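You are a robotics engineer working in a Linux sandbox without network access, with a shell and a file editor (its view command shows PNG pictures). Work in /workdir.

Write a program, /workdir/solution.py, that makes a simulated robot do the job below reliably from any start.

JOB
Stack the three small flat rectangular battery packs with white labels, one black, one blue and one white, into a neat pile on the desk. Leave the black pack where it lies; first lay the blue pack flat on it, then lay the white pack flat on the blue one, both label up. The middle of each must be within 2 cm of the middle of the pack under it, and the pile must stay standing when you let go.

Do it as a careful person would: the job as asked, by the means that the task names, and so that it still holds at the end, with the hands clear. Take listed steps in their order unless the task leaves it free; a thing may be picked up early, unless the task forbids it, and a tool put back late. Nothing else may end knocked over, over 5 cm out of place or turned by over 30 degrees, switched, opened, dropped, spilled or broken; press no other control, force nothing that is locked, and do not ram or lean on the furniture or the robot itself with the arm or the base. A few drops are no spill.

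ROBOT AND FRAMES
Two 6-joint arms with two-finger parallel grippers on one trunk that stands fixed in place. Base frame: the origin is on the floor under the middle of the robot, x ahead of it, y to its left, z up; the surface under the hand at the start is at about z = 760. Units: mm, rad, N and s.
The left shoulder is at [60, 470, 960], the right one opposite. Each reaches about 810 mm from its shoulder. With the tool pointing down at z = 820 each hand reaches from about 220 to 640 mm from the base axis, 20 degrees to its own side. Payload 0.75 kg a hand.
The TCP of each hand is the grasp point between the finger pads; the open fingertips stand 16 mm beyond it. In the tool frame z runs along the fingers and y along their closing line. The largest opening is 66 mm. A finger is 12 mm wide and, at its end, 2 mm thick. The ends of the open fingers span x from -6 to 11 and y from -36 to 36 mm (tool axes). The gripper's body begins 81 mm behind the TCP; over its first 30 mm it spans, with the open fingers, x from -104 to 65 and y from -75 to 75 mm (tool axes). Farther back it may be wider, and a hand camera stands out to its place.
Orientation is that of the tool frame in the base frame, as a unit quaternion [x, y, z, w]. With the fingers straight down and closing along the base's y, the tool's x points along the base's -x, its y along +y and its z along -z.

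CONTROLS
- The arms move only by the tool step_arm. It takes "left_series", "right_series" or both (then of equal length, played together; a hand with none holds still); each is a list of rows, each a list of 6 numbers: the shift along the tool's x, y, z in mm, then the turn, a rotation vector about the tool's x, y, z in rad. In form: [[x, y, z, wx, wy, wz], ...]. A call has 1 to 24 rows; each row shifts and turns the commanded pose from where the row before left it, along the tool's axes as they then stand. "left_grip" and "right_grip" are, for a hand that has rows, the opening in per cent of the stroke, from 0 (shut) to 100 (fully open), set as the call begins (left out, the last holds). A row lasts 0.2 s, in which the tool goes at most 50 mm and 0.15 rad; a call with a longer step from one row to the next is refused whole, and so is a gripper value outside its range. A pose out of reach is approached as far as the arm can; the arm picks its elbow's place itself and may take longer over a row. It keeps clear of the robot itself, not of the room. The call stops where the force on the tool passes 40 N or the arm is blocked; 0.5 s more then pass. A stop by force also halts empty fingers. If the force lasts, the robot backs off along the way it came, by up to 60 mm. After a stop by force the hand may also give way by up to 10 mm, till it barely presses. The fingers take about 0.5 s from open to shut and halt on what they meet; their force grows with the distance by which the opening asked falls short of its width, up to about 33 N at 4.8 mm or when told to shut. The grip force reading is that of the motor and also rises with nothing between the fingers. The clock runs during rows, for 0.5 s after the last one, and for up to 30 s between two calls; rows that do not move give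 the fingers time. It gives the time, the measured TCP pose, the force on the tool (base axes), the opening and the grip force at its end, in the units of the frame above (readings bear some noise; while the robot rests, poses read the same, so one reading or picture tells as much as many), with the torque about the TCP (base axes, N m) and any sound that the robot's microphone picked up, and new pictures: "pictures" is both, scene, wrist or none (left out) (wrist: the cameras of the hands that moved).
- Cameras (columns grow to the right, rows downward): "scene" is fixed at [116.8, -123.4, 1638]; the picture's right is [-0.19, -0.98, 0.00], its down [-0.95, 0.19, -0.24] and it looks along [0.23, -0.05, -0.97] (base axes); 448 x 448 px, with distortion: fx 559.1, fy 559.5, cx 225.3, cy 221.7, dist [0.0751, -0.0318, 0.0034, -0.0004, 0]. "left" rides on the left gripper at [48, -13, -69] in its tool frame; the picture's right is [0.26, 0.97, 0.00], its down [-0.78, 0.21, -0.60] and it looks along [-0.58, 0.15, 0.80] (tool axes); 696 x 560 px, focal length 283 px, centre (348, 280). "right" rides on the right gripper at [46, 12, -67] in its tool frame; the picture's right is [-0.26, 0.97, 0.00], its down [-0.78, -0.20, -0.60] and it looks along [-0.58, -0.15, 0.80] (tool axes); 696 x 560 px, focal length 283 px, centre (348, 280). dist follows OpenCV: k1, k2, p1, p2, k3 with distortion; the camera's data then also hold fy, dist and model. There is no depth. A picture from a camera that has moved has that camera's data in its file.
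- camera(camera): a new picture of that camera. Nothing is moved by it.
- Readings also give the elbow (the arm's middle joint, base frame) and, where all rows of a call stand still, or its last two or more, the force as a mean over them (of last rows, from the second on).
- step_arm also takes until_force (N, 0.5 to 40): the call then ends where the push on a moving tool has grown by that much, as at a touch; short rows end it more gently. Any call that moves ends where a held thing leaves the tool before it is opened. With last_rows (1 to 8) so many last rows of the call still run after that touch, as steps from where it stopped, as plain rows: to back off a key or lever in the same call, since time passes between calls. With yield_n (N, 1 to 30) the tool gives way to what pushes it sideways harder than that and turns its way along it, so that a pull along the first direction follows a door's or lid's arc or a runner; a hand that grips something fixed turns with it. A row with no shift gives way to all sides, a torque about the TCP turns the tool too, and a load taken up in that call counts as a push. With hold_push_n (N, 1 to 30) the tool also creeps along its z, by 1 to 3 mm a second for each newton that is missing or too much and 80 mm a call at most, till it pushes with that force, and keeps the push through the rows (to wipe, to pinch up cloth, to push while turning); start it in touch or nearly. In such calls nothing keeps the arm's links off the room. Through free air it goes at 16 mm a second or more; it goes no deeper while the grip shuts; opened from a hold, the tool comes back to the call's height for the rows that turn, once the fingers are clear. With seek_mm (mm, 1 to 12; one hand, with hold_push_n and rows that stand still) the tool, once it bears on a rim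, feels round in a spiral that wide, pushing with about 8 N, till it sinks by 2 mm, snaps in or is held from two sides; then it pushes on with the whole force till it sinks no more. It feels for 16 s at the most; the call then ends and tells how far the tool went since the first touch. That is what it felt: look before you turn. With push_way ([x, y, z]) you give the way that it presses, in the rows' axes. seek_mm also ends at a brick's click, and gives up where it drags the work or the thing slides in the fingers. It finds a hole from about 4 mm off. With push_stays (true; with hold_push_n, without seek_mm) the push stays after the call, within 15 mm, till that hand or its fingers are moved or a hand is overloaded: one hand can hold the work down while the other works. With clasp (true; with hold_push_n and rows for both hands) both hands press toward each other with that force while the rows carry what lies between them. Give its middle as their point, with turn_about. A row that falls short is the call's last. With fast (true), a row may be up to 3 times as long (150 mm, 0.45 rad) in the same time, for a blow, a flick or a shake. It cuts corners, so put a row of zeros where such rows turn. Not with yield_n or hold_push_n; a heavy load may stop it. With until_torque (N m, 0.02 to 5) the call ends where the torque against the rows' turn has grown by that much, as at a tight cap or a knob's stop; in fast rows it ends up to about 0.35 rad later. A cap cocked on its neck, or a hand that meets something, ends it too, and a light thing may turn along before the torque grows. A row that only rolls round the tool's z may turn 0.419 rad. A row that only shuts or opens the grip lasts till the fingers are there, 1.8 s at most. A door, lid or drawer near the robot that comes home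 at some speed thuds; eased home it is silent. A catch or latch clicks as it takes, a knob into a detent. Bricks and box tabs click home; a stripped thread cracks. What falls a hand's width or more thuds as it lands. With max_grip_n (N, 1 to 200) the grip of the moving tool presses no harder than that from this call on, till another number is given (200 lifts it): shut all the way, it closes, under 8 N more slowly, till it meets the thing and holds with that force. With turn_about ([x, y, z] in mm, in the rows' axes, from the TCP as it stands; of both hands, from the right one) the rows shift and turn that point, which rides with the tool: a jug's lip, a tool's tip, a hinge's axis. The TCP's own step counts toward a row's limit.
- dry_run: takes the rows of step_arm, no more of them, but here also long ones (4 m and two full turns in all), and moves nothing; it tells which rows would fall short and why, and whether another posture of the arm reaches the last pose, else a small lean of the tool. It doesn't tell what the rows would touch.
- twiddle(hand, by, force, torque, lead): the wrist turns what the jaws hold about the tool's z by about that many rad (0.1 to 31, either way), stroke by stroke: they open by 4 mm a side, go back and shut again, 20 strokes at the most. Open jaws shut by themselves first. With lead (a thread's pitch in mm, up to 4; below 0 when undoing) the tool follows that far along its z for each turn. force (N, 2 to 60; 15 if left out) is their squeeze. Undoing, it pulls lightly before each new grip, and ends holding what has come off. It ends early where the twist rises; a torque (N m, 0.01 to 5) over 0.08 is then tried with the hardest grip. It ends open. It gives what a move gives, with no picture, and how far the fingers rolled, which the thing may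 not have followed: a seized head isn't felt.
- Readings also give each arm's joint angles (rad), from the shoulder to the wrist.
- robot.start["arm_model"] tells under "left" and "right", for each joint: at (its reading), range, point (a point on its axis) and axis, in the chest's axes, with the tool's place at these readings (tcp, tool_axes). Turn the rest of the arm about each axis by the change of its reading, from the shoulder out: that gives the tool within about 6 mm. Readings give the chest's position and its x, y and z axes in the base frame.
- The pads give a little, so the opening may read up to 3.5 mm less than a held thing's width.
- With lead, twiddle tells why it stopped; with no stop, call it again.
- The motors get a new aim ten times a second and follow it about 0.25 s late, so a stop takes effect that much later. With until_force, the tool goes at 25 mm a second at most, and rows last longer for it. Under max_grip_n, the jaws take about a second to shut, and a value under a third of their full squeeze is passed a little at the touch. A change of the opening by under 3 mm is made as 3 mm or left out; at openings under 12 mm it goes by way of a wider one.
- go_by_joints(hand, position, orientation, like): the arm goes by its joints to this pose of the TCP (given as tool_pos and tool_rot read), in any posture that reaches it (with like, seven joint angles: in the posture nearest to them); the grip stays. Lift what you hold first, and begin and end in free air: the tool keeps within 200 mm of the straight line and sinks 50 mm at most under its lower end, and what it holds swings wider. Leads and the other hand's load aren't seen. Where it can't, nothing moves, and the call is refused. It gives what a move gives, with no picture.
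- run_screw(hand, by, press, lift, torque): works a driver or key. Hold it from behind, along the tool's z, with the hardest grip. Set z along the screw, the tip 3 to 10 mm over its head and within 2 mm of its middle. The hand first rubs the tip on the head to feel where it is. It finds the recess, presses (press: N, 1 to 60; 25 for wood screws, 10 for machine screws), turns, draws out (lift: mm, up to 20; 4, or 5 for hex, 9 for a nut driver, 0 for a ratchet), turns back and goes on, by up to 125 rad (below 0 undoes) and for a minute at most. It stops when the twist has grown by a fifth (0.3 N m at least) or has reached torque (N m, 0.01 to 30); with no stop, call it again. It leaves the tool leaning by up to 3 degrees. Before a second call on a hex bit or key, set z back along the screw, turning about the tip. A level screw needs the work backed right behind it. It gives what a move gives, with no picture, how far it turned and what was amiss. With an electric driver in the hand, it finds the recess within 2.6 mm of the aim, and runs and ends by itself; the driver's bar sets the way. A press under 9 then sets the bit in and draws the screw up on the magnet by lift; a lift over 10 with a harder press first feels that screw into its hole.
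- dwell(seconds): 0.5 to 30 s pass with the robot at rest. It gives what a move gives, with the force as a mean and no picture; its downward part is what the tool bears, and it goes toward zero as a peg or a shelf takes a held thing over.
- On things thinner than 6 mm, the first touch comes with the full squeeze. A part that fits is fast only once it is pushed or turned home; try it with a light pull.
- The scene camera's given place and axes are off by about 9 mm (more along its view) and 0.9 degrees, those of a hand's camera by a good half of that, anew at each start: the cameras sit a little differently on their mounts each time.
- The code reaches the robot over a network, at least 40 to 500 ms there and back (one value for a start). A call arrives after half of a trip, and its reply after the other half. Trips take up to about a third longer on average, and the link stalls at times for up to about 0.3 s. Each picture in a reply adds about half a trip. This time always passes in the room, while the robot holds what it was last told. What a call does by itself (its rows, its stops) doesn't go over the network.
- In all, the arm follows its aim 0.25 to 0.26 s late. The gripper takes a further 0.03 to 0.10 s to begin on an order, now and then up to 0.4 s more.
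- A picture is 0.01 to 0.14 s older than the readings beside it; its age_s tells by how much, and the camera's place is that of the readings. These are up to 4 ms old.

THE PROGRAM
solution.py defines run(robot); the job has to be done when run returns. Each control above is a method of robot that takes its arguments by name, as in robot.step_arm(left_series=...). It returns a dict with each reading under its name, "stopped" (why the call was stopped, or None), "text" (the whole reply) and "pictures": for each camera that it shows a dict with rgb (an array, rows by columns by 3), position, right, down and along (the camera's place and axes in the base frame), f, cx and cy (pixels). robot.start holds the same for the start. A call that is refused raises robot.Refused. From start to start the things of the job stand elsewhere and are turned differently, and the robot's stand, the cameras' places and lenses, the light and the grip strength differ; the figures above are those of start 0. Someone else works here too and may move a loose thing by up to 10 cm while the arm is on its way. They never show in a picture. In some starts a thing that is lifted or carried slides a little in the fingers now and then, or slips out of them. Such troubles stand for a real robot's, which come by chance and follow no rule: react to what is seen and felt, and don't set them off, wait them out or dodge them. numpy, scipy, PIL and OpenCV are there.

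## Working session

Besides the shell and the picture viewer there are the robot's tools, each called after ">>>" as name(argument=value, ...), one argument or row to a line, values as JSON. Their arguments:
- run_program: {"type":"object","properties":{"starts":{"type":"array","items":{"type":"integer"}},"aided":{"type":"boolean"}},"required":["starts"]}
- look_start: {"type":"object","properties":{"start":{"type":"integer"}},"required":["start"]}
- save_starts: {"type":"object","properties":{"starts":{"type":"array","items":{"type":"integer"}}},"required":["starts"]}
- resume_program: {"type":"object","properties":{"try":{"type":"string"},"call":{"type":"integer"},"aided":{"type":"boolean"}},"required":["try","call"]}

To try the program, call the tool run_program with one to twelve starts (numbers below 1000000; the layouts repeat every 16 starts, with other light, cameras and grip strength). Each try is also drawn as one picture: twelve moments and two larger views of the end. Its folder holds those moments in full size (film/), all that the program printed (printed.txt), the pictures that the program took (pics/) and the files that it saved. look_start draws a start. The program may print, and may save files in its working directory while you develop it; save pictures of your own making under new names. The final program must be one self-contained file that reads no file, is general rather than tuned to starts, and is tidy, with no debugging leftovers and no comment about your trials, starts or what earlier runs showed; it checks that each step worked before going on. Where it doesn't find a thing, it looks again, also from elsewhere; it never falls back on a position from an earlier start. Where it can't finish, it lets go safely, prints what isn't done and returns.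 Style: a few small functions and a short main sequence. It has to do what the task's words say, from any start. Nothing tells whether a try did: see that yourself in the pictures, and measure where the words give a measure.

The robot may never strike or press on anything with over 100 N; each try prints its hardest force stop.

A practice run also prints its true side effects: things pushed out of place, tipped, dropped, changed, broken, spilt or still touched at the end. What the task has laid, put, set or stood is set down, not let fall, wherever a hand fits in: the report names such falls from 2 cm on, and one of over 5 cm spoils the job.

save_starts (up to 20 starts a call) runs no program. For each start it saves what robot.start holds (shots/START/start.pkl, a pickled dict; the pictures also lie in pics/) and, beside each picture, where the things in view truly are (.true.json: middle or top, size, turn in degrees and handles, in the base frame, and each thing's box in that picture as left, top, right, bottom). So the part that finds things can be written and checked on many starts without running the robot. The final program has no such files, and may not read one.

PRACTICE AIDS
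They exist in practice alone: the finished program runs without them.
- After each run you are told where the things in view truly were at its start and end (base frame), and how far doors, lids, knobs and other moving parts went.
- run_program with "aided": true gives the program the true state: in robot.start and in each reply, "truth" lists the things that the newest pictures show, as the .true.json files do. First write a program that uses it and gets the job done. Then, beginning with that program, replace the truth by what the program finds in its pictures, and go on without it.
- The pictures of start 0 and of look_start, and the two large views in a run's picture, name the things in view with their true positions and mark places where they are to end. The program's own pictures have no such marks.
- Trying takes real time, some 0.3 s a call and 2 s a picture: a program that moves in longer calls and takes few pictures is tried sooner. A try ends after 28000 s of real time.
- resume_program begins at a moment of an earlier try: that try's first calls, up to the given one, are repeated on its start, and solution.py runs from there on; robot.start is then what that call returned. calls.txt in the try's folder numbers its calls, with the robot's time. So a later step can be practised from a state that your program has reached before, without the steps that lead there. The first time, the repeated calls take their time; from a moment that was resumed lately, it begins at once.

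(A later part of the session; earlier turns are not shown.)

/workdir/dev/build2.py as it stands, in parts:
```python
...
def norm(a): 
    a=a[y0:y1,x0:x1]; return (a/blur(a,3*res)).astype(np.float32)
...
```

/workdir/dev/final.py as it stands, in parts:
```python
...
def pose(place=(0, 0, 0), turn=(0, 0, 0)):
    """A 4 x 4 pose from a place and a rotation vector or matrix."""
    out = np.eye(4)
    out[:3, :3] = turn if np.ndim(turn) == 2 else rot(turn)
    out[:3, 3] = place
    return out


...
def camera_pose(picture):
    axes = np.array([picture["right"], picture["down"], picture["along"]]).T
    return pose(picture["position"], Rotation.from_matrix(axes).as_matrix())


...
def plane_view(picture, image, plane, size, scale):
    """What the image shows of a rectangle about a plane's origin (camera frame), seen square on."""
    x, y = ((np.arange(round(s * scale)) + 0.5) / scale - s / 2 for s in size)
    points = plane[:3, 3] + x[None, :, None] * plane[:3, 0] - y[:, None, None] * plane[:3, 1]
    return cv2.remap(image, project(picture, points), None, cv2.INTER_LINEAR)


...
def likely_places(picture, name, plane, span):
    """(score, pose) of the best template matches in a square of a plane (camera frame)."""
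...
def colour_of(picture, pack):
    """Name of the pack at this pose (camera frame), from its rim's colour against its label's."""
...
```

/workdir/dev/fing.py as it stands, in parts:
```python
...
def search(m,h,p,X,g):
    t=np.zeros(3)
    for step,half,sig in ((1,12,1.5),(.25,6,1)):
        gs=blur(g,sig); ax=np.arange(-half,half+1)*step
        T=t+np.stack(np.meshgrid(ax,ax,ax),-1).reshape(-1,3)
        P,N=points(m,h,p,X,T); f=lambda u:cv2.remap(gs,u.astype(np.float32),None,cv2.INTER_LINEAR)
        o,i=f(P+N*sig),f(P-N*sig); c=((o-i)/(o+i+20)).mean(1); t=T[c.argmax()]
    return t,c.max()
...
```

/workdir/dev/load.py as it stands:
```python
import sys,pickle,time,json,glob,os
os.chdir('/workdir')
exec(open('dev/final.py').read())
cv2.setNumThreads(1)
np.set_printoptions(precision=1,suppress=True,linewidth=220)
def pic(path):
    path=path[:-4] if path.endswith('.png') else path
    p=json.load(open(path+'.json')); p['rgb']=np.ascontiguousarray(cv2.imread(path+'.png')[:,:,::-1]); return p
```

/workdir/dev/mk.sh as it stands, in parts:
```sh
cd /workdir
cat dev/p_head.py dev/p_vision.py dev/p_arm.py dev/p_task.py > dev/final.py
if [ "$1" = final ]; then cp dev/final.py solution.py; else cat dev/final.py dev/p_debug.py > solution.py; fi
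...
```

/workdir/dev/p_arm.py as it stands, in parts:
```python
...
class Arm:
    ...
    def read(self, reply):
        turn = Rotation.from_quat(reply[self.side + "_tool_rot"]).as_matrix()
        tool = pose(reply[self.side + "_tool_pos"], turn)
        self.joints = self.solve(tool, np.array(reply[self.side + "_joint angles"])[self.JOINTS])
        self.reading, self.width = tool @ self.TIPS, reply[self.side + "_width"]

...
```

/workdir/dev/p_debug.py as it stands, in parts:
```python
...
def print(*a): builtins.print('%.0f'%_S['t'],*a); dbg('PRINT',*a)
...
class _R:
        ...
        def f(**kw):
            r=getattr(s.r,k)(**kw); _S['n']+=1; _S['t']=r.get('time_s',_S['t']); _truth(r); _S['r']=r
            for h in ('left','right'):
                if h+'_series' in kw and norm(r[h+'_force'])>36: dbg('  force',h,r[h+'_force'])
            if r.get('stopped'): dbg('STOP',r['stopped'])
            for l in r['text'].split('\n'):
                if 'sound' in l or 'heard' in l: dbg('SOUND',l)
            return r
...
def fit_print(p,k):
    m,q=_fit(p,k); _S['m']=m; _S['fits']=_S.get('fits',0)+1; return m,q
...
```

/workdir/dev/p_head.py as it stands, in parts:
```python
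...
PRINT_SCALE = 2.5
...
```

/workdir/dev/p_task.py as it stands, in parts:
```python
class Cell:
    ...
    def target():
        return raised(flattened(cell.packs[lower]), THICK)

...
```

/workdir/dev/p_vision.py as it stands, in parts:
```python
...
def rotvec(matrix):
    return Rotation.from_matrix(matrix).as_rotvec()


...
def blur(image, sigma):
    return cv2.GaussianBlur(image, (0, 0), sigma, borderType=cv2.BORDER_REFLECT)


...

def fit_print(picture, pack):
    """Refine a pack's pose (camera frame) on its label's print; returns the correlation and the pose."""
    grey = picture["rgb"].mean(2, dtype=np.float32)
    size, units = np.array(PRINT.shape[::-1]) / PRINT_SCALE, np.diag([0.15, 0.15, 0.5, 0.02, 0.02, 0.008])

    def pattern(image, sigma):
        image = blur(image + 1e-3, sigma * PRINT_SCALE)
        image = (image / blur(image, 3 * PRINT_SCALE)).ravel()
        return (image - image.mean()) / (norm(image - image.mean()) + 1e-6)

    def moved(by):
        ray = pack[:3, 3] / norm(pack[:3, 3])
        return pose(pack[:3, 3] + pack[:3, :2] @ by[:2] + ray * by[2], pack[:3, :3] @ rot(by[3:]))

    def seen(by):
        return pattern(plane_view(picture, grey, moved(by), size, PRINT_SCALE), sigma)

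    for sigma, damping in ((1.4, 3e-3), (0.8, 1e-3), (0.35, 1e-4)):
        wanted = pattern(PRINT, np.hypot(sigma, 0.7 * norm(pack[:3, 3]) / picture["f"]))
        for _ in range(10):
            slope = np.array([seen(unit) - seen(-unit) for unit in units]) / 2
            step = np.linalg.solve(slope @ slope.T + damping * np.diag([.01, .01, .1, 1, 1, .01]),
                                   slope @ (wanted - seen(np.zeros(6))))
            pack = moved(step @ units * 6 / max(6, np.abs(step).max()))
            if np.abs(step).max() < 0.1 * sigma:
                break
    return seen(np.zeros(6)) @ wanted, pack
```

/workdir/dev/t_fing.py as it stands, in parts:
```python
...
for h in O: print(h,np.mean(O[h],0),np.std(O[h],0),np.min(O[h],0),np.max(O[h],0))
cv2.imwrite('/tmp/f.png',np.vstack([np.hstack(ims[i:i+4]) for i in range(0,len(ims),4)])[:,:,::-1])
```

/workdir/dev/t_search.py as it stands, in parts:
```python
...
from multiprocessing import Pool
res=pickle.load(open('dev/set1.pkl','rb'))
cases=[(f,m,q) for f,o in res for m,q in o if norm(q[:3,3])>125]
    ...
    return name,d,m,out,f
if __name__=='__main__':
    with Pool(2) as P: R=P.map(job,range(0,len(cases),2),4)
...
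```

>>> run_program(
  starts=[0,1,2,5],
  aided=true,
)

```text
start 0: the program ran to its end; ended at 789 s after 432 calls; force stops 0; side effects: none; picture: runs/010_start0/film.png
truly, at the start (base frame, mm): blue cell pack middle [354.0, -5.0, 765.0], turned -70.0 degrees; black cell pack middle [370.0, -114.0, 765.0], turned 30.0 degrees; white cell pack middle [453.0, -217.0, 765.0], turned -120.0 degrees; cleaning cloth middle [608.0, -452.0, 761.0], its own corners [[526.0, -373.0, 761.0], [529.0, -530.0, 761.0], [686.0, -530.0, 761.0], [683.0, -372.0, 761.0]], 100% lying open; soldering iron middle [655.0, -280.0, 798.0], turned 90.0 degrees; black precision screwdriver middle [647.0, 163.0, 769.0], turned 161.0 degrees; green thumbstick board middle [640.0, -95.0, 772.0], turned -85.0 degrees; silicone heat mat middle [638.0, -88.0, 761.0], turned -88.0 degrees; soldering iron cord middle [621.0, -218.0, 766.0]; foam swab middle [662.0, 25.0, 763.0], turned -8.0 degrees; soldering iron stand middle [672.0, -280.0, 782.0], turned -90.0 degrees; used thumb cap middle [720.0, -425.0, 770.0], turned -90.0 degrees; used thumb cap middle [730.0, -380.0, 770.0], turned -90.0 degrees; white direction pad middle [730.0, -485.0, 764.0], turned -70.0 degrees; grey-faced rumble motor middle [689.0, 218.0, 772.0], turned -86.0 degrees; pouch battery middle [697.0, 245.0, 773.0], turned -62.0 degrees
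truly, at the end (base frame, mm): blue cell pack middle [369.0, -108.0, 775.0], turned 29.0 degrees; black cell pack middle [370.0, -114.0, 765.0], turned 30.0 degrees; white cell pack middle [369.0, -108.0, 785.0], turned 29.0 degrees; screw dish middle [615.0, 485.0, 772.0], turned -90.0 degrees; cleaning cloth middle [608.0, -452.0, 761.0], its own corners [[526.0, -373.0, 761.0], [529.0, -530.0, 761.0], [686.0, -530.0, 761.0], [683.0, -372.0, 761.0]], 100% lying open; soldering iron middle [655.0, -280.0, 798.0], turned 90.0 degrees
truly, parts that move: soldering temperature dial turns from 0 (shut) to 250 (open) degrees: 130 at the start, 130 to 130 on the way, 130 at the end; soldering station switch slides from 0 (shut) to 10 (open) mm: 0 at the start, 0 to 0 on the way, 0 at the end
102 Trying again, since the blue pack does not sit in the right hand as it should.
467 Trying again, since the white pack does not lie squarely on the blue one.
789 The pile stands: black, blue, white.

start 1: the program ran to its end; ended at 399 s after 198 calls; force stops 0; side effects: none; picture: runs/010_start1/film.png
truly, at the start (base frame, mm): blue cell pack middle [395.0, 190.0, 765.0], turned -70.0 degrees; black cell pack middle [424.0, 60.0, 765.0], turned 166.0 degrees; white cell pack middle [305.0, -138.0, 765.0], turned -120.0 degrees; black precision screwdriver middle [597.0, 163.0, 769.0], turned 161.0 degrees; green thumbstick board middle [590.0, -95.0, 772.0], turned -85.0 degrees; silicone heat mat middle [588.0, -88.0, 761.0], turned -88.0 degrees; soldering iron cord middle [571.0, -218.0, 766.0]; grey-faced rumble motor middle [639.0, 218.0, 772.0], turned -86.0 degrees; pouch battery middle [647.0, 245.0, 773.0], turned -62.0 degrees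; soldering iron middle [605.0, -280.0, 798.0], turned 90.0 degrees; silver-faced rumble motor middle [661.0, 268.0, 772.0], turned -94.0 degrees; work mat middle [653.0, 247.0, 761.0], turned -90.0 degrees; opened game controller middle [691.0, 229.0, 792.0], turned -107.0 degrees; screw dish middle [565.0, 485.0, 772.0], turned -90.0 degrees; inner thumbstick middle [691.0, 248.0, 771.0], turned to 0.0 degrees (shut 0.0, open 22.0); right trigger middle [713.0, 173.0, 800.0], turned to -0.0 degrees (shut 0.0, open 18.0)
truly, at the end (base frame, mm): blue cell pack middle [426.0, 58.0, 775.0], turned 166.0 degrees; black cell pack middle [424.0, 60.0, 765.0], turned 166.0 degrees; white cell pack middle [428.0, 57.0, 785.0], turned 166.0 degrees; cleaning cloth middle [558.0, -452.0, 761.0], its own corners [[476.0, -373.0, 761.0], [479.0, -530.0, 761.0], [636.0, -530.0, 761.0], [633.0, -372.0, 761.0]], 100% lying open; soldering iron middle [605.0, -280.0, 798.0], turned 90.0 degrees; soldering iron cord middle [571.0, -218.0, 766.0]; soldering iron stand middle [622.0, -280.0, 782.0], turned -90.0 degrees; used thumb cap middle [670.0, -425.0, 770.0], turned -90.0 degrees
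truly, parts that move: inner thumbstick turns from 0 (shut) to 22 (open) degrees: 0 at the start, 0 to 0 on the way, 0 at the end; right trigger turns from 0 (shut) to 18 (open) degrees: -0 at the start, -0 to -0 on the way, -0 at the end; soldering temperature dial turns from 0 (shut) to 250 (open) degrees: 130 at the start, 130 to 130 on the way, 130 at the end; soldering station switch slides from 0 (shut) to 10 (open) mm: 0 at the start, 0 to 0 on the way, 0 at the end; left trigger turns from 0 (shut) to 18 (open) degrees: -0 at the start, -0 to -0 on the way, -0 at the end; left bumper button slides from 0 (shut) to 1 (open) mm: -0 at the start, -0 to -0 on the way, -0 at the end; outer thumbstick turns from 0 (shut) to 22 (open) degrees: 0 at the start, 0 to 0 on the way, 0 at the end; right bumper button slides from 0 (shut) to 1 (open) mm: -0 at the start, -0 to -0 on the way, -0 at the end
398 The pile stands: black, blue, white.

start 2: the program ran to its end; ended at 807 s after 403 calls; force stops 0; side effects: none; picture: runs/010_start2/film.png
truly, at the start (base frame, mm): blue cell pack middle [362.0, 149.0, 765.0], turned -70.0 degrees; black cell pack middle [492.0, -56.0, 765.0], turned -76.0 degrees; white cell pack middle [369.0, 22.0, 765.0], turned -120.0 degrees; soldering iron middle [605.0, -230.0, 798.0], turned 90.0 degrees; soldering iron cord middle [571.0, -168.0, 766.0]; green thumbstick board middle [590.0, -45.0, 772.0], turned -85.0 degrees; black precision screwdriver middle [597.0, 213.0, 769.0], turned 161.0 degrees; silicone heat mat middle [588.0, -38.0, 761.0], turned -88.0 degrees; soldering iron stand middle [623.0, -230.0, 782.0], turned -90.0 degrees; grey-faced rumble motor middle [639.0, 268.0, 772.0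], turned -86.0 degrees; soldering temperature dial middle [683.0, -100.0, 780.0], turned to 130.0 degrees (shut 0.0, open 250.0); soldering station switch middle [715.0, -115.0, 833.0], slid to 0.0 (shut 0.0, open 10.0); red battery lead middle [664.0, 262.0, 794.0]; foam swab middle [612.0, 75.0, 763.0], turned -8.0 degrees; pouch battery middle [647.0, 295.0, 773.0], turned -62.0 degrees; cleaning cloth middle [558.0, -402.0, 761.0], its own corners [[476.0, -323.0, 761.0], [479.0, -480.0, 761.0], [636.0, -479.0, 761.0], [633.0, -322.0, 761.0]], 100% lying open
truly, at the end (base frame, mm): blue cell pack middle [489.0, -58.0, 775.0], turned -77.0 degrees; black cell pack middle [487.0, -57.0, 765.0], turned -75.0 degrees; white cell pack middle [488.0, -56.0, 785.0], turned -77.0 degrees; cleaning cloth middle [558.0, -402.0, 761.0], its own corners [[476.0, -323.0, 761.0], [479.0, -480.0, 761.0], [636.0, -479.0, 761.0], [633.0, -322.0, 761.0]], 100% lying open; screw dish middle [565.0, 535.0, 772.0], turned -90.0 degrees; soldering iron middle [605.0, -230.0, 798.0], turned 90.0 degrees; black precision screwdriver middle [597.0, 213.0, 769.0], turned 161.0 degrees; pouch battery middle [647.0, 295.0, 773.0], turned -62.0 degrees; grey-faced rumble motor middle [639.0, 268.0, 772.0], turned -86.0 degrees; soldering iron cord middle [571.0, -168.0, 766.0]; silver-faced rumble motor middle [661.0, 319.0, 772.0], turned -94.0 degrees; used thumb cap middle [670.0, -375.0, 770.0], turned -90.0 degrees
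truly, parts that move: soldering temperature dial turns from 0 (shut) to 250 (open) degrees: 130 at the start, 130 to 130 on the way, 130 at the end; soldering station switch slides from 0 (shut) to 10 (open) mm: 0 at the start, 0 to 0 on the way, 0 at the end; right trigger turns from 0 (shut) to 18 (open) degrees: -0 at the start, -0 to -0 on the way, -0 at the end; outer thumbstick turns from 0 (shut) to 22 (open) degrees: 0 at the start, 0 to 0 on the way, 0 at the end
286 Trying again, since the blue pack does not sit in the right hand as it should.
807 The pile stands: black, blue, white.

start 5: the program ran to its end; ended at 576 s after 275 calls; force stops 0; side effects: none; picture: runs/010_start5/film.png
truly, at the start (base frame, mm): blue cell pack middle [354.0, 211.0, 765.0], turned -70.0 degrees; black cell pack middle [433.0, -14.0, 765.0], turned -172.0 degrees; white cell pack middle [370.0, -151.0, 765.0], turned -120.0 degrees; soldering iron cord middle [571.0, -218.0, 766.0]; soldering iron middle [605.0, -280.0, 798.0], turned 90.0 degrees; black precision screwdriver middle [597.0, 163.0, 769.0], turned 161.0 degrees; green thumbstick board middle [590.0, -95.0, 772.0], turned -85.0 degrees; silicone heat mat middle [588.0, -88.0, 761.0], turned -88.0 degrees; grey-faced rumble motor middle [639.0, 218.0, 772.0], turned -86.0 degrees; soldering iron stand middle [622.0, -280.0, 782.0], turned -90.0 degrees; pouch battery middle [647.0, 245.0, 773.0], turned -62.0 degrees; red battery lead middle [664.0, 212.0, 794.0]; work mat middle [653.0, 247.0, 761.0], turned -90.0 degrees; silver-faced rumble motor middle [661.0, 268.0, 772.0], turned -94.0 degrees; soldering temperature dial middle [683.0, -150.0, 780.0], turned to 130.0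 degrees (shut 0.0, open 250.0); soldering station switch middle [715.0, -165.0, 833.0], slid to 0.0 (shut 0.0, open 10.0)
truly, at the end (base frame, mm): blue cell pack middle [434.0, -14.0, 775.0], turned -171.0 degrees; black cell pack middle [433.0, -14.0, 765.0], turned -172.0 degrees; white cell pack middle [435.0, -13.0, 785.0], turned -172.0 degrees; cleaning cloth middle [558.0, -452.0, 761.0], its own corners [[476.0, -373.0, 761.0], [479.0, -530.0, 761.0], [636.0, -530.0, 761.0], [633.0, -372.0, 761.0]], 100% lying open; screw dish middle [565.0, 485.0, 772.0], turned -90.0 degrees; soldering iron middle [605.0, -280.0, 798.0], turned 90.0 degrees; soldering iron cord middle [571.0, -218.0, 766.0]; soldering iron stand middle [622.0, -280.0, 782.0], turned -90.0 degrees; used thumb cap middle [670.0, -425.0, 770.0], turned -90.0 degrees
truly, parts that move: soldering temperature dial turns from 0 (shut) to 250 (open) degrees: 130 at the start, 130 to 130 on the way, 130 at the end; soldering station switch slides from 0 (shut) to 10 (open) mm: 0 at the start, 0 to 0 on the way, 0 at the end; inner thumbstick turns from 0 (shut) to 22 (open) degrees: 0 at the start, 0 to 0 on the way, 0 at the end; right trigger turns from 0 (shut) to 18 (open) degrees: -0 at the start, -0 to -0 on the way, -0 at the end; outer thumbstick turns from 0 (shut) to 22 (open) degrees: 0 at the start, 0 to 0 on the way, 0 at the end
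169 Trying again, since the black pack lies otherwise than was planned for.
280 Trying again, since the blue pack does not sit in the right hand as it should.
576 The pile stands: black, blue, white.
```

```bash
cd /workdir; cat > dev/tr.sh <<'E'
# usage: tr.sh RUN from to   (robot seconds)
awk -v a=$2 -v b=$3 '$1>=a && $1<=b' /workdir/runs/$1/trace.txt | sed -e 's/  */ /g; s/\[ /[/g; s/ \]/]/g; s/ E \[.*//; s/ cam \[.*//; s/ over .*//' | cut -c1-170
E
cat > dev/ev.sh <<'E'
for r in "$@"; do echo "== $r: $(grep -E ' c *[0-9]+ [A-Z]' /workdir/runs/$r/trace.txt | grep -vE 'SET_DOWN|CARRY|APPROACH|WITHDRAW| STACK | LAY | PICK ' | sed -E 's/^ *([0-9]+)\.[0-9] c *[0-9]+ /\1 /; s/ target.*//; s/Trying again, since //; s/  +/ /g; s/STACKED ([a-z]+).*/OK-\1/; s/; the commanded.*//' | uniq | tr '\n' '|')"; done
E
sh dev/ev.sh 010_start0 010_start1 010_start2 010_start5; sh dev/tr.sh 010_start0 88 103;  sh dev/tr.sh 010_start2 270 287;  sh dev/tr.sh 010_start5 268 281
```

```text
== 010_start0: 0 FIND blue|29 FIND black|54 PLAN blue cost 12.2 right yaw 0 lean 6 flip False|102 PRINT the blue pack does not sit in the right hand as it should.|129 FIND blue|140 FIND black|148 PLAN blue cost 4.8 right yaw 180 lean -0 flip False|247 OK-blue|247 FIND white|276 FIND blue|284 PLAN white cost 3.1 right yaw 0 lean -0 flip False|347 REGRASP|399 REGRASP|466 PRINT the white pack does not lie squarely on the blue one.|477 FIND white|487 PUT_ASIDE white|495 PLAN white cost 5.4 right yaw 180 lean -0 flip False|566 FIND blue|584 PLAN white cost 0.9 right yaw 0 lean -0 flip False|650 REGRASP|701 REGRASP|778 OK-white|789 PRINT The pile stands: black, blue, white.|
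== 010_start1: 0 FIND blue|27 FIND black|49 PLAN blue cost 6.5 left yaw 0 lean -0 flip False|150 OK-blue|150 FIND white|180 FIND blue|199 PLAN white cost 41.9 right yaw -90 lean -24 flip False|199 PUT_ASIDE white|209 PLAN white cost 0.2 right yaw 180 lean -0 flip False|284 PLAN white cost 4.8 left yaw 180 lean -0 flip False|386 OK-white|398 PRINT The pile stands: black, blue, white.|
== 010_start2: 0 FIND blue|29 FIND black|55 PLAN blue cost inf left yaw 0 lean -24 flip False|55 PUT_ASIDE blue|66 PLAN blue cost 0.5 left yaw 0 lean -0 flip False|112 REGRASP|199 PLAN blue cost 33.2 right yaw 90 lean -18 flip False|286 PRINT the blue pack does not sit in the right hand as it should.|319 FIND blue|332 FIND black|341 PLAN blue cost 36.0 right yaw 0 lean 24 flip False|409 REGRASP|488 OK-blue|488 FIND white|518 FIND blue|541 PLAN white cost 43.7 right yaw 180 lean -24 flip False|541 PUT_ASIDE white|550 PLAN white cost 11.3 right yaw 180 lean -6 flip False|595 REGRASP|687 PLAN white cost 33.5 right yaw 90 lean -12 flip False|794 OK-white|807 PRINT The pile stands: black, blue, white.|
== 010_start5: 0 FIND blue|27 FIND black|50 PLAN blue cost 41.4 left yaw 90 lean -24 flip False|50 PUT_ASIDE blue|60 PLAN blue cost 0.6 left yaw 0 lean -0 flip False|140 PLAN blue cost 13.5 right yaw 180 lean -6 flip False|169 PRINT the black pack lies otherwise than was planned for.|181 FIND blue|193 FIND black|215 PLAN blue cost 24.1 right yaw 0 lean 18 flip False|279 PRINT the blue pack does not sit in the right hand as it should.|309 FIND blue|321 FIND black|343 PLAN blue cost 26.5 right yaw 180 lean -12 flip False|440 OK-blue|440 FIND white|468 FIND blue|476 PLAN white cost 19.0 right yaw 180 lean -18 flip False|563 OK-white|576 PRINT The pile stands: black, blue, white.|
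 88.9 c 39 move r [351.6 2.9 791.4] by [-0.1 3.6 -32.5] err [-1.6 -2.1 -2.2] 0.5deg
 89.8 c 40 sight r blue m0.97 n1 [350.7 5.1 770.4] yaw-71.1 tilt0.7 inhand [-2. 2.1 -19.] w 66.0 -true [-3.3 10.1 0.4] -1.1
 89.8 c 40 PICK blue
 91.9 c 41 grip r 44 44.0 z 789.1 [0.2 0.6 -0.4]
 92.7 c 42 sight r blue m0.96 n1 [350.9 4.9 770.] yaw-71.1 tilt0.4 inhand [-1.4 1.6 -18.7] w 44.0 -true [-3.1 9.9 0.] -1.1
 94.5 c 43 move r [351.3 3.6 774.2] by [1.1 2.2 -14.3] err [0.9 2.5 2.1] 0.4deg
 95.4 c 44 sight r blue m0.94 n1 [350.9 4.5 770.] yaw-71.1 tilt0.4 inhand [1.8 -2.1 -6.1] w 44.0 -true [-3.1 9.5 0.] -1.1
 96.5 c 45 sight r blue m0.94 n1 [350.9 4.5 770.] yaw-71.0 tilt0.5 inhand [1.9 -2.4 -6.1] w 44.0 -true [-3.1 9.5 0.] -1.0
 98.5 c 46 move r [350.9 4.5 761.3] by [-1.8 -1.9 -15.] err [-0.1 -0.6 -0.1] 0.1deg
 99.3 c 47 sight r blue m0.95 n1 [351. 4.8 770.5] yaw-71.2 tilt0.6 inhand [-1.7 0.5 9.3] w 43.8 -true [-3. 9.8 0.5] -1.2
 101.4 c 48 grip r 0 22.8 z 761.1 [0.4 0.2 0.1]
 102.2 c 49 sight r blue NONE fits 1 truth [354.0, -5.0, 765.0]
 102.2 c 49 PRINT Trying again, since the blue pack does not sit in the right hand as it should.
 102.2 c 49 WITHDRAW
 270.5 c132 sight r blue m0.98 n1 [306.7 -5.6 772.6] yaw-65.1 tilt0.4 inhand [2.4 -0.2 8.3] w 52.7 -true [-0.3 5.4 2.6] 2.9
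 273.4 c133 move r [306.3 -5.6 790.2] by [-0.5 -0.2 26.2] err [-1.7 -6.4 -6.] 1.7deg
 273.4 c133 CARRY
 274.4 c134 sight r blue m0.99 n1 [304.7 -12.1 793.2] yaw-65.0 tilt1.6 inhand [2.4 -0.2 8.3] w 52.7 -true [-0.3 5.9 2.2] 3.0
 277.5 c135 move r [514.7 -92.6 790.2] by [210. -80.6 5.6] err [-155.6 58.9 -5.8] 6.1deg
 278.6 c136 sight r blue m0.99 n1 [359.4 -34. 793.] yaw-67.7 tilt1.0 inhand [2.4 -0.2 8.3] w 52.7 -true [0.4 5. 3.] 2.3
 281.4 c137 move r [514.7 -92.6 790.2] by [155.2 -58.7 5.9] err [-103.8 37. -5.2] 3.9deg
 282.5 c138 sight r blue m0.99 n1 [411. -55.5 793.7] yaw-69.8 tilt0.8 inhand [2.5 -0.2 8.3] w 52.7 -true [1. 5.5 2.7] 2.2
 285.4 c139 move r [514.7 -92.6 790.2] by [103.6 -37.2 5.1] err [-51.6 21. -2.7] 2.2deg
 286.4 c140 sight r blue NONE fits 3 truth [462.0, -77.0, 788.0]
 286.4 c140 PRINT Trying again, since the blue pack does not sit in the right hand as it should.
 286.4 c140 WITHDRAW
 268.6 c123 grip r 44 43.9 z 792.3 [-0.6 0.1 -1.1]
 269.5 c124 sight r blue m0.98 n1 [315.8 -8.3 771.6] yaw-67.8 tilt0.1 inhand [-2.7 1.6 -21.2] w 43.9 -true [1.8 -7.3 1.6] 1.2
 271.7 c125 move r [317.3 -12. 776.2] by [-0.7 5.4 -14.7] err [-0.2 -0.4 -0.1] 0.4deg
 272.6 c126 sight r blue m0.97 n1 [316. -8.2 771.3] yaw-68.0 tilt0.8 inhand [-2.3 0.4 -5.7] w 43.9 -true [2. -7.2 1.3] 1.0
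 273.8 c127 sight r blue m0.97 n1 [316. -8.2 771.2] yaw-67.9 tilt0.8 inhand [-2.1 0.3 -5.7] w 43.9 -true [2. -7.2 1.2] 1.1
 275.7 c128 move r [316. -8.2 763.5] by [-1.2 3.6 -12.6] err [0.3 1.1 0.5] 0.3deg
 276.6 c129 sight r blue m0.94 n1 [316.7 -8.3 771.4] yaw-67.9 tilt1.1 inhand [-1. -0.1 7.6] w 43.9 -true [2.7 -7.3 1.4] 1.1
 278.8 c130 grip r 0 22.8 z 764.0 [0.1 0.9 0.1]
 279.8 c131 sight r blue NONE fits 1 truth [314.0, 0.0, 765.0]
 279.8 c131 PRINT Trying again, since the blue pack does not sit in the right hand as it should.
 279.8 c131 WITHDRAW
```

```bash
cd /workdir; cat > dev/at.py <<'E'
# at.py RUN:call ... -> /tmp/f.png ; pictures taken by those calls (crop to the middle)
import sys,glob,cv2,numpy as np,re
ims=[]
for a in sys.argv[1:]:
    run,c=a.split(':'); tr=open(f'/workdir/runs/{run}/pics.txt').read().split() if False else None
    ims.append((run,c))
out=[]
for run,c in ims:
    fs=sorted(glob.glob(f'/workdir/runs/{run}/pics/*_[lr]*.png'),key=lambda f:int(f.split('/')[-1].split('_')[0]))[2:]
    calls=[int(re.search(r' c *(\d+)',l).group(1)) for l in open(f'/workdir/runs/{run}/trace.txt') if ' sight ' in l or ' snap ' in l]
    i=min(range(len(calls)),key=lambda k:abs(calls[k]-int(c))); print(run,calls[i],fs[i])
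    im=cv2.imread(fs[i])[0:420,120:580].copy(); cv2.putText(im,f'{run} c{calls[i]}',(3,14),0,.5,(0,255,0),1); out.append(im)
n=min(3,len(out))
while len(out)%n: out.append(out[0]*0)
cv2.imwrite('/tmp/f.png',np.vstack([np.hstack(out[i:i+n]) for i in range(0,len(out),n)]))
E
python3 dev/at.py 010_start0:49 010_start2:140 010_start5:131
```

```text
010_start0 49 /workdir/runs/010_start0/pics/062_right.png
010_start2 140 /workdir/runs/010_start2/pics/170_right.png
010_start5 131 /workdir/runs/010_start5/pics/162_right.png
```

View /tmp/f.png

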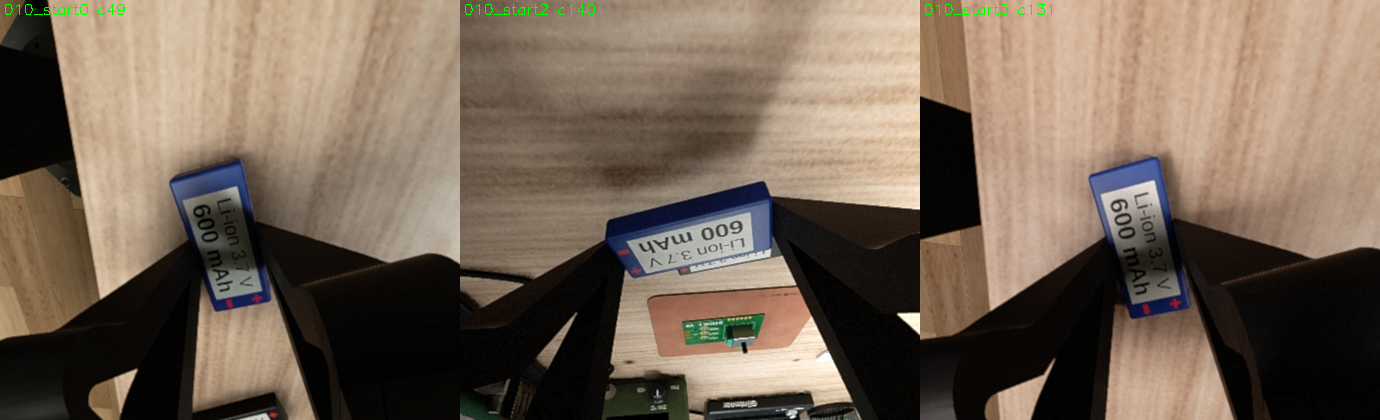

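```bash
cd /workdir; cat > /tmp/t.py <<'E'
exec(open('/workdir/dev/load.py').read())
tiles=[]
for f,P in (('010_start0/pics/062_right',pose((351,4.8,770.5),(0,0,np.radians(-71.2)))),('010_start2/pics/170_right',pose((463,-72,793),(0,0,np.radians(-71)))),('010_start5/pics/162_right',pose((316.7,-8.3,771.4),(0,0,np.radians(-67.9))))):
    p=pic('runs/'+f); cam=camera_pose(p); best=(0,None)
    for dx,dy,dz in itertools.product((-9,-6,-3,0,3,6,9),(-6,-3,0,3,6),(-10,-5,0,5)):
        m,q=fit_print(p,inv(cam)@P@pose((dx,dy,dz)))
        if m>best[0]: best=(m,q)
        if m>.7: break
    m,q=best; print(f,m,(cam@q)[:3,3],colour_of(p,q))
    v=plane_view(p,p['rgb'],q,(54,24),8); tiles.append(v[:,:,::-1])
    print([('%.2f'%s,colour_of(p,c)) for s,c in likely_places(p,'blue',q,100)[:4]])
cv2.imwrite('/tmp/f.png',np.hstack(tiles))
E
time python3 /tmp/t.py
```

```text
010_start0/pics/062_right 0.78748125 [350.3   1.4 755. ] white
[('0.41', 'black'), ('0.39', 'black'), ('0.39', 'black'), ('0.39', 'black')]
010_start2/pics/170_right 0.98337 [461.3 -70.1 788.3] black
[('0.39', 'black'), ('0.39', 'black'), ('0.38', 'black'), ('0.37', 'black')]
010_start5/pics/162_right 0.83442837 [314.1  -6.3 763.8] white
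[('0.37', 'black'), ('0.37', 'black'), ('0.37', 'black'), ('0.37', 'white')]
real	0m10.085s
user	0m10.176s
sys	0m0.060s
```

View /tmp/f.png

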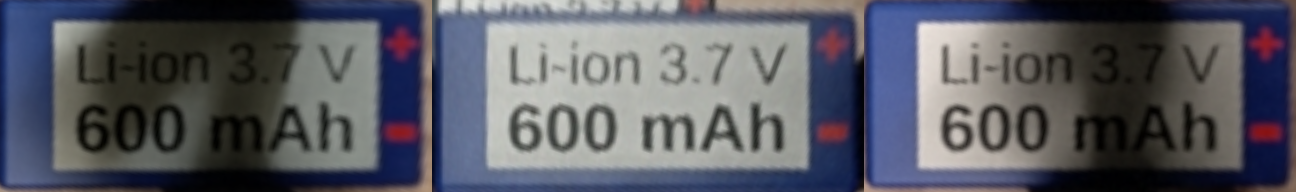

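```bash
cd /workdir; sh dev/tr.sh 010_start0 222 248; echo;  sh dev/tr.sh 010_start0 438 467; echo; sh dev/tr.sh 010_start2 458 489
```

```text
 225.6 c109 move r [329.4 -68.1 786.6] by [-13.2 -42.7 -4.8] err [-0.2 0.1 0.8] 0.4deg
 226.5 c110 sight r blue m0.96 n1 [328.5 -68.4 797.3] yaw29.1 tilt0.1 inhand [0.7 -0. 9.7] w 22.8 -true [-7.5 12.6 0.3] -0.9
 227.6 c111 sight r black m0.98 n1 [361.8 -102. 770.8] yaw29.6 tilt1.4 inhand [-12. 45.5 -17.] w 22.8 -true [-8.2 12. 0.8] -0.4
 227.6 c111 LAY 1
 230.2 c112 move r [363.8 -102.7 787.1] by [34.7 -34.5 -0.7] err [-1.4 0.2 1.5] 0.1deg
 231.1 c113 sight r blue m0.96 n1 [361.9 -102.8 796.] yaw29.2 tilt0.8 inhand [0.5 0. 7.4] w 22.8 -true [-6.1 10.2 1.] -0.8
 232.7 c114 move r [363.5 -102.8 783.1] by [1.1 -0.3 -5.6] err [0.6 0.6 -0.6] 0.2deg
 233.6 c115 sight r blue m0.96 n1 [363.9 -102.3 790.2] yaw29.3 tilt0.2 inhand [0.5 0. 7.5] w 22.8 -true [-6.1 10.7 1.2] -0.7
 234.6 c116 sight r blue m0.96 n1 [364.1 -102.2 790.1] yaw29.3 tilt0.2 inhand [0.5 0. 7.5] w 22.8 -true [-5.9 10.8 1.1] -0.7
 236.2 c117 move r [363.5 -102.8 777.] by [-1. -0.8 -5.6] err [1.2 0.5 1.7] 0.2deg
 237.0 c118 sight r blue m0.95 n1 [364.3 -102.8 786.1] yaw29.3 tilt0.1 inhand [0.5 0. 7.5] w 22.8 -true [-5.7 11.2 1.1] -0.7
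 237.0 c118 SET_DOWN 6.5654459694638945
 243.5 c122 grip r 43 42.8 z 773.5 [-0.4 0.3 -1.4]
 246.3 c123 move r [364.5 -102.1 807.1] by [0. 0. 35.] err [-0.4 -1. -2.4] 0.3deg
 247.2 c124 sight r blue m0.98 n1 [364.6 -102.4 781.1] yaw29.2 tilt1.2 inhand [-0.8 -0.2 -24.9] w 42.8 -true [-6.4 10.6 1.1] -0.8
 247.2 c124 STACKED blue [364.6 -102.4 781.1] on [361.8 -102. 770.8]
 247.2 c124 STACK white blue
 247.2 c124 FIND white

 438.5 c229 sight r white m0.99 n1 [453.6 -209.5 808.1] yaw-8.7 tilt0.2 inhand [-0.5 -0.1 10.4] w 22.8 -true [2.6 8.5 1.1] -0.7
 441.4 c230 move r [405.4 -133.2 795.6] by [-48.8 76.3 -2.1] err [22.7 -38.1 -0.3] 18.4deg
 442.3 c231 sight r white m0.99 n1 [427.6 -171.2 805.8] yaw11.0 tilt0.3 inhand [-0.5 -0.1 10.5] w 22.8 -true [1.6 10.8 0.8] -1.0
 445.4 c232 move r [405.5 -133.3 795.5] by [-22.7 37.8 0.2] err [0.2 0.3 -0.4] 0.2deg
 446.2 c233 sight r white m0.99 n1 [405.3 -133. 805.7] yaw29.2 tilt0.4 inhand [-0.5 -0.1 10.4] w 22.8 -true [0.3 13. 0.7] -0.8
 447.2 c234 sight r blue m0.99 n1 [371.6 -99.3 781.5] yaw29.5 tilt1.5 inhand [-13.6 45.8 -13.4] w 22.8 -true [0.6 13.7 1.5] -0.5
 447.2 c234 LAY 1
 449.8 c235 move r [371. -98.6 797.1] by [-34.8 33.9 1.8] err [0.4 -0.6 -1.3] 0.6deg
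 450.7 c236 sight r white m0.99 n1 [370.9 -99.4 806.3] yaw28.7 tilt0.1 inhand [-0.5 -0.1 10.5] w 22.8 -true [-1.1 14.6 0.3] -0.3
 452.3 c237 move r [371. -98.6 789.5] by [-0.4 0.4 -6.3] err [0.4 1.2 0.7] 0.2deg
 453.2 c238 sight r white m0.99 n1 [370.8 -97.9 800.4] yaw29.4 tilt0.3 inhand [-0.5 -0.1 10.4] w 22.8 -true [-0.2 14.1 0.4] -0.6
 454.2 c239 sight r white m0.99 n1 [370.6 -97.9 800.2] yaw29.4 tilt0.2 inhand [-0.5 -0.1 10.4] w 22.8 -true [-0.4 14.1 0.2] -0.6
 455.8 c240 move r [371. -98.6 783.6] by [-0.1 -1.2 -6.2] err [0.3 -0.4 0.5] 0.4deg
 456.6 c241 sight r white m0.99 n1 [370.5 -99.4 794.2] yaw29.3 tilt0.4 inhand [-0.5 -0.1 10.5] w 22.8 -true [-0.5 14.6 0.2] -0.7
 456.6 c241 SET_DOWN 5.2109754132115995
 463.1 c245 grip r 43 42.8 z 780.4 [0.5 0.7 -0.9]
 466.0 c246 move r [372. -97.5 814.6] by [0. 0. 35.] err [-0.5 -0.6 -2.] 0.2deg
 466.9 c247 sight r white m0.99 n2 [366.5 -90.5 791.2] yaw28.4 tilt1.6 inhand [-1. 9.2 -21.7] w 42.8 -true [-1.5 15.5 1.2] -0.6
 466.9 c247 PRINT Trying again, since the white pack does not lie squarely on the blue one.
 466.9 c247 WITHDRAW

 458.9 c223 move r [450.7 -89.5 788.1] by [47.7 -31.8 -0.7] err [0.3 -1.3 -4.1] 0.7deg
 459.9 c224 sight r blue m0.85 n1 [451. -90.3 792.] yaw-74.2 tilt0.7 inhand [-3.5 -0.2 7.] w 22.9 -true [1. -2.3 -1.] 1.8
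 461.2 c225 sight r black m0.98 n1 [492.2 -56.7 770.2] yaw-75.0 tilt1.6 inhand [-14.7 48.3 -21.7] w 22.9 -true [0.2 -0.7 0.2] 1.0
 461.2 c225 LAY 1
 464.1 c226 move r [493.5 -57.3 788.3] by [41.8 33.6 4.] err [-0.8 -1.9 -0.9] 0.3deg
 465.2 c227 sight r blue m0.86 n1 [492.4 -58.6 795.3] yaw-75.0 tilt0.8 inhand [-3.5 -0.2 7.] w 22.9 -true [0.4 -1.6 -0.7] 1.0
 467.1 c228 move r [493.6 -57.3 781.7] by [0.8 1.7 -5.8] err [-1.5 -0.3 -4.2] 0.3deg
 468.1 c229 sight r blue m0.87 n1 [491.5 -57.3 784.8] yaw-74.7 tilt0.3 inhand [-3.5 -0.2 7.] w 22.9 -true [1.5 -1.3 -1.2] 1.3
 470.1 c230 move r [493.6 -57.3 781.7] by [1.7 0.4 4.7] err [0.2 1.7 2.1] 0.3deg
 471.2 c231 sight r blue m0.88 n1 [493.8 -55.1 792.4] yaw-75.1 tilt0.5 inhand [-3.5 -0.2 7.] w 22.9 -true [0.8 -2.1 -0.6] 1.9
 472.5 c232 sight r blue m0.88 n1 [494.3 -55.1 793.1] yaw-75.1 tilt0.8 inhand [-3.5 -0.2 7.] w 22.9 -true [1.3 -2.1 -0.9] 1.9
 474.6 c233 move r [493.5 -57.3 775.6] by [-1.3 -2. -9.6] err [1.1 1.7 3.9] 0.5deg
 475.7 c234 sight r blue m0.88 n1 [494.3 -55.4 787.2] yaw-74.7 tilt0.7 inhand [-3.5 -0.2 7.] w 22.9 -true [1.3 -1.4 -0.8] 1.3
 477.6 c235 move r [493.5 -57.3 775.6] by [-1.2 -1.6 -3.7] err [0.7 -1.3 -1.3] 0.6deg
 478.6 c236 sight r blue m0.87 n1 [493.9 -58.1 782.2] yaw-75.3 tilt0.7 inhand [-3.5 -0.2 7.] w 22.9 -true [0.9 -1.1 -0.8] 1.7
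 478.6 c236 SET_DOWN 3.712308574450276
 484.3 c239 grip r 43 42.8 z 771.3 [-0.8 -0.6 -1.3]
 487.4 c240 move r [495.1 -58.5 805.] by [0. 0. 35.] err [-0.1 -0.4 -1.5] 0.4deg
 488.4 c241 sight r blue m0.93 n3 [490.9 -59.1 779.4] yaw-75.6 tilt1.7 inhand [9.8 -5. -23.6] w 42.8 -true [0.9 -1.1 -0.6] 1.4
 488.4 c241 STACKED blue [490.9 -59.1 779.4] on [492.2 -56.7 770.2]
 488.4 c241 STACK white blue
 488.4 c241 FIND white
```

```bash
cd /workdir; cat > dev/t_fit.py <<'E'
exec(open('/workdir/dev/load.py').read())
from multiprocessing import Pool
src=open('dev/p_vision.py').read(); src=src[src.index('def fit_print'):]
V={}
def variant(name,*reps):
    s=src
    for a,b in reps:
        assert a in s,a
        s=s.replace(a,b)
    g=dict(globals()); exec(s,g); V[name]=g['fit_print']
A='''        image = (image / blur(image, 3 * PRINT_SCALE)).ravel()
'''
variant('old')
variant('hp',(A,'''        image = (image / blur(image, (0.8 + 1.5 * level) * PRINT_SCALE)).ravel()
'''),('for sigma, damping in','for level, damping in'),('        wanted = pattern','        sigma = level\n        wanted = pattern'))
variant('lcn',(A,'''        image = np.log(image) - blur(np.log(image), (1 + level) * PRINT_SCALE)
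        image = (image / np.sqrt(blur(image ** 2, 4 * PRINT_SCALE) + 1e-5)).ravel()
'''),('for sigma, damping in','for level, damping in'),('        wanted = pattern','        sigma = level\n        wanted = pattern'))
variant('col',(A,'''        image = image / blur(image.mean(0, keepdims=True), 1.2 * PRINT_SCALE)
        image = (image / blur(image, (1.5 + level) * PRINT_SCALE)).ravel()
'''),('for sigma, damping in','for level, damping in'),('        wanted = pattern','        sigma = level\n        wanted = pattern'))
res=pickle.load(open('dev/set1.pkl','rb'))
cases=[(f,m,q) for f,o in res for m,q in o]
cases=[c for i,c in enumerate(cases) if c[1]<.93 and i%2==0 or i%8==0]
def job(i):
    f,m,q=cases[i]; p=pic(f); out={}
    for k,F in V.items():
        rng=np.random.default_rng(i)
        m0,q0=F(p,q); ok=0
        for _ in range(3):
            g=q@pose(rng.normal(0,1,3)*(1.5,1.5,2),rng.normal(0,.04,3)); m1,q1=F(p,g); ok+=m1>m0-.03
        fp=max(F(p,q@pose((0,0,0),(0,0,np.pi)))[0],F(p,q@pose((8,6,0)))[0] if False else 0,F(p,q@pose((*rng.uniform(25,50,2),0)))[0])
        out[k]=(m0,ok,fp,norm(q0[:3,3]-q[:3,3]),np.degrees(norm(rotvec(q0[:3,:3].T@q[:3,:3]))))
    return m,out
if __name__=='__main__':
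    with Pool(2) as P: R=P.map(job,range(len(cases)),4)
    np.set_printoptions(precision=2)
    for k in V:
        for nm,sel in (('low',lambda m:m<.93),('high',lambda m:m>=.93)):
            a=np.array([o[k] for m,o in R if sel(m)]); print(k,nm,len(a),'match',np.percentile(a[:,0],(0,10,50)),'conv %.2f'%(a[:,1].mean()/3),'fp',np.percentile(a[:,2],(50,100)),'shift',np.percentile(a[:,3],(50,95)),'rot',np.percentile(a[:,4],(50,95)))
E
time python3 dev/t_fit.py
```

```text
old low 23 match [0.84 0.85 0.9 ] conv 0.90 fp [0.31 0.51] shift [0.27 2.04] rot [0.14 0.51]
old high 48 match [0.93 0.96 0.98] conv 0.97 fp [0.27 0.4 ] shift [0.01 0.22] rot [0.02 0.23]
hp low 23 match [0.8  0.84 0.9 ] conv 0.90 fp [0.19 0.48] shift [0.77 3.26] rot [0.59 3.54]
hp high 48 match [0.93 0.96 0.98] conv 0.97 fp [0.17 0.28] shift [0.13 0.37] rot [0.19 0.67]
lcn low 23 match [0.78 0.86 0.9 ] conv 0.88 fp [0.24 0.55] shift [0.94 3.77] rot [0.61 7.77]
lcn high 48 match [0.93 0.97 0.98] conv 0.95 fp [0.22 0.34] shift [0.29 0.66] rot [0.34 0.87]
col low 23 match [0.81 0.86 0.91] conv 0.88 fp [0.26 0.56] shift [0.4 2.6] rot [0.43 2.35]
col high 48 match [0.93 0.96 0.98] conv 0.95 fp [0.21 0.39] shift [0.07 0.78] rot [0.13 0.86]
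real	1m3.176s
user	2m4.329s
sys	0m0.089s
```

```bash
cd /workdir; cat > /tmp/t.py <<'E'
exec(open('/workdir/dev/t_fit.py').read().split("res=pickle")[0])
res=pickle.load(open('dev/set1.pkl','rb'))
cases=[(f,q) for f,o in res for m,q in o if m<.93 and norm(q[:3,3])<115]
for f,P in (('010_start0/pics/062_right',pose((350.3,1.4,755),(0,0,np.radians(-71.2)))),('010_start5/pics/162_right',pose((314.1,-6.3,763.8),(0,0,np.radians(-67.9))))):
    p=pic('runs/'+f); cam=camera_pose(p); best=(0,None)
    for dx,dy,dz in itertools.product((0,-2,2),(0,-2,2),(0,)):
        m,q=fit_print(p,inv(cam)@P@pose((dx,dy,dz)))
        if m>.7: cases.append(('runs/'+f,q)); break
np.set_printoptions(precision=2)
for k,F in V.items():
    ms=[];ok=0;n=0
    for i,(f,q) in enumerate(cases):
        p=pic(f); m0,q0=F(p,q); ms.append(m0); rng=np.random.default_rng(i)
        for _ in range(6):
            g=q@pose(rng.normal(0,1,3)*(1.5,1,2),rng.normal(0,.04,3)); ok+=F(p,g)[0]>m0-.03; n+=1
    print(k,np.array(ms),'conv %.2f'%(ok/n))
E
time python3 /tmp/t.py
```

```text
old [0.99 0.92 0.98 0.86 0.84 0.84 0.87 0.84 0.88 0.88 0.9  0.9  0.9  0.9  0.9  0.9  0.79 0.83] conv 0.91
hp [0.99 0.97 0.98 0.96 0.95 0.95 0.96 0.94 0.96 0.96 0.96 0.96 0.96 0.96 0.96 0.96 0.94 0.95] conv 0.92
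lcn [0.99 0.97 0.98 0.95 0.95 0.95 0.95 0.95 0.95 0.95 0.95 0.95 0.95 0.95 0.95 0.96 0.93 0.96] conv 0.90
col [0.99 0.97 0.98 0.94 0.92 0.92 0.94 0.91 0.94 0.94 0.95 0.95 0.95 0.95 0.95 0.95 0.93 0.94] conv 0.93
real	0m33.042s
user	0m33.146s
sys	0m0.068s
```

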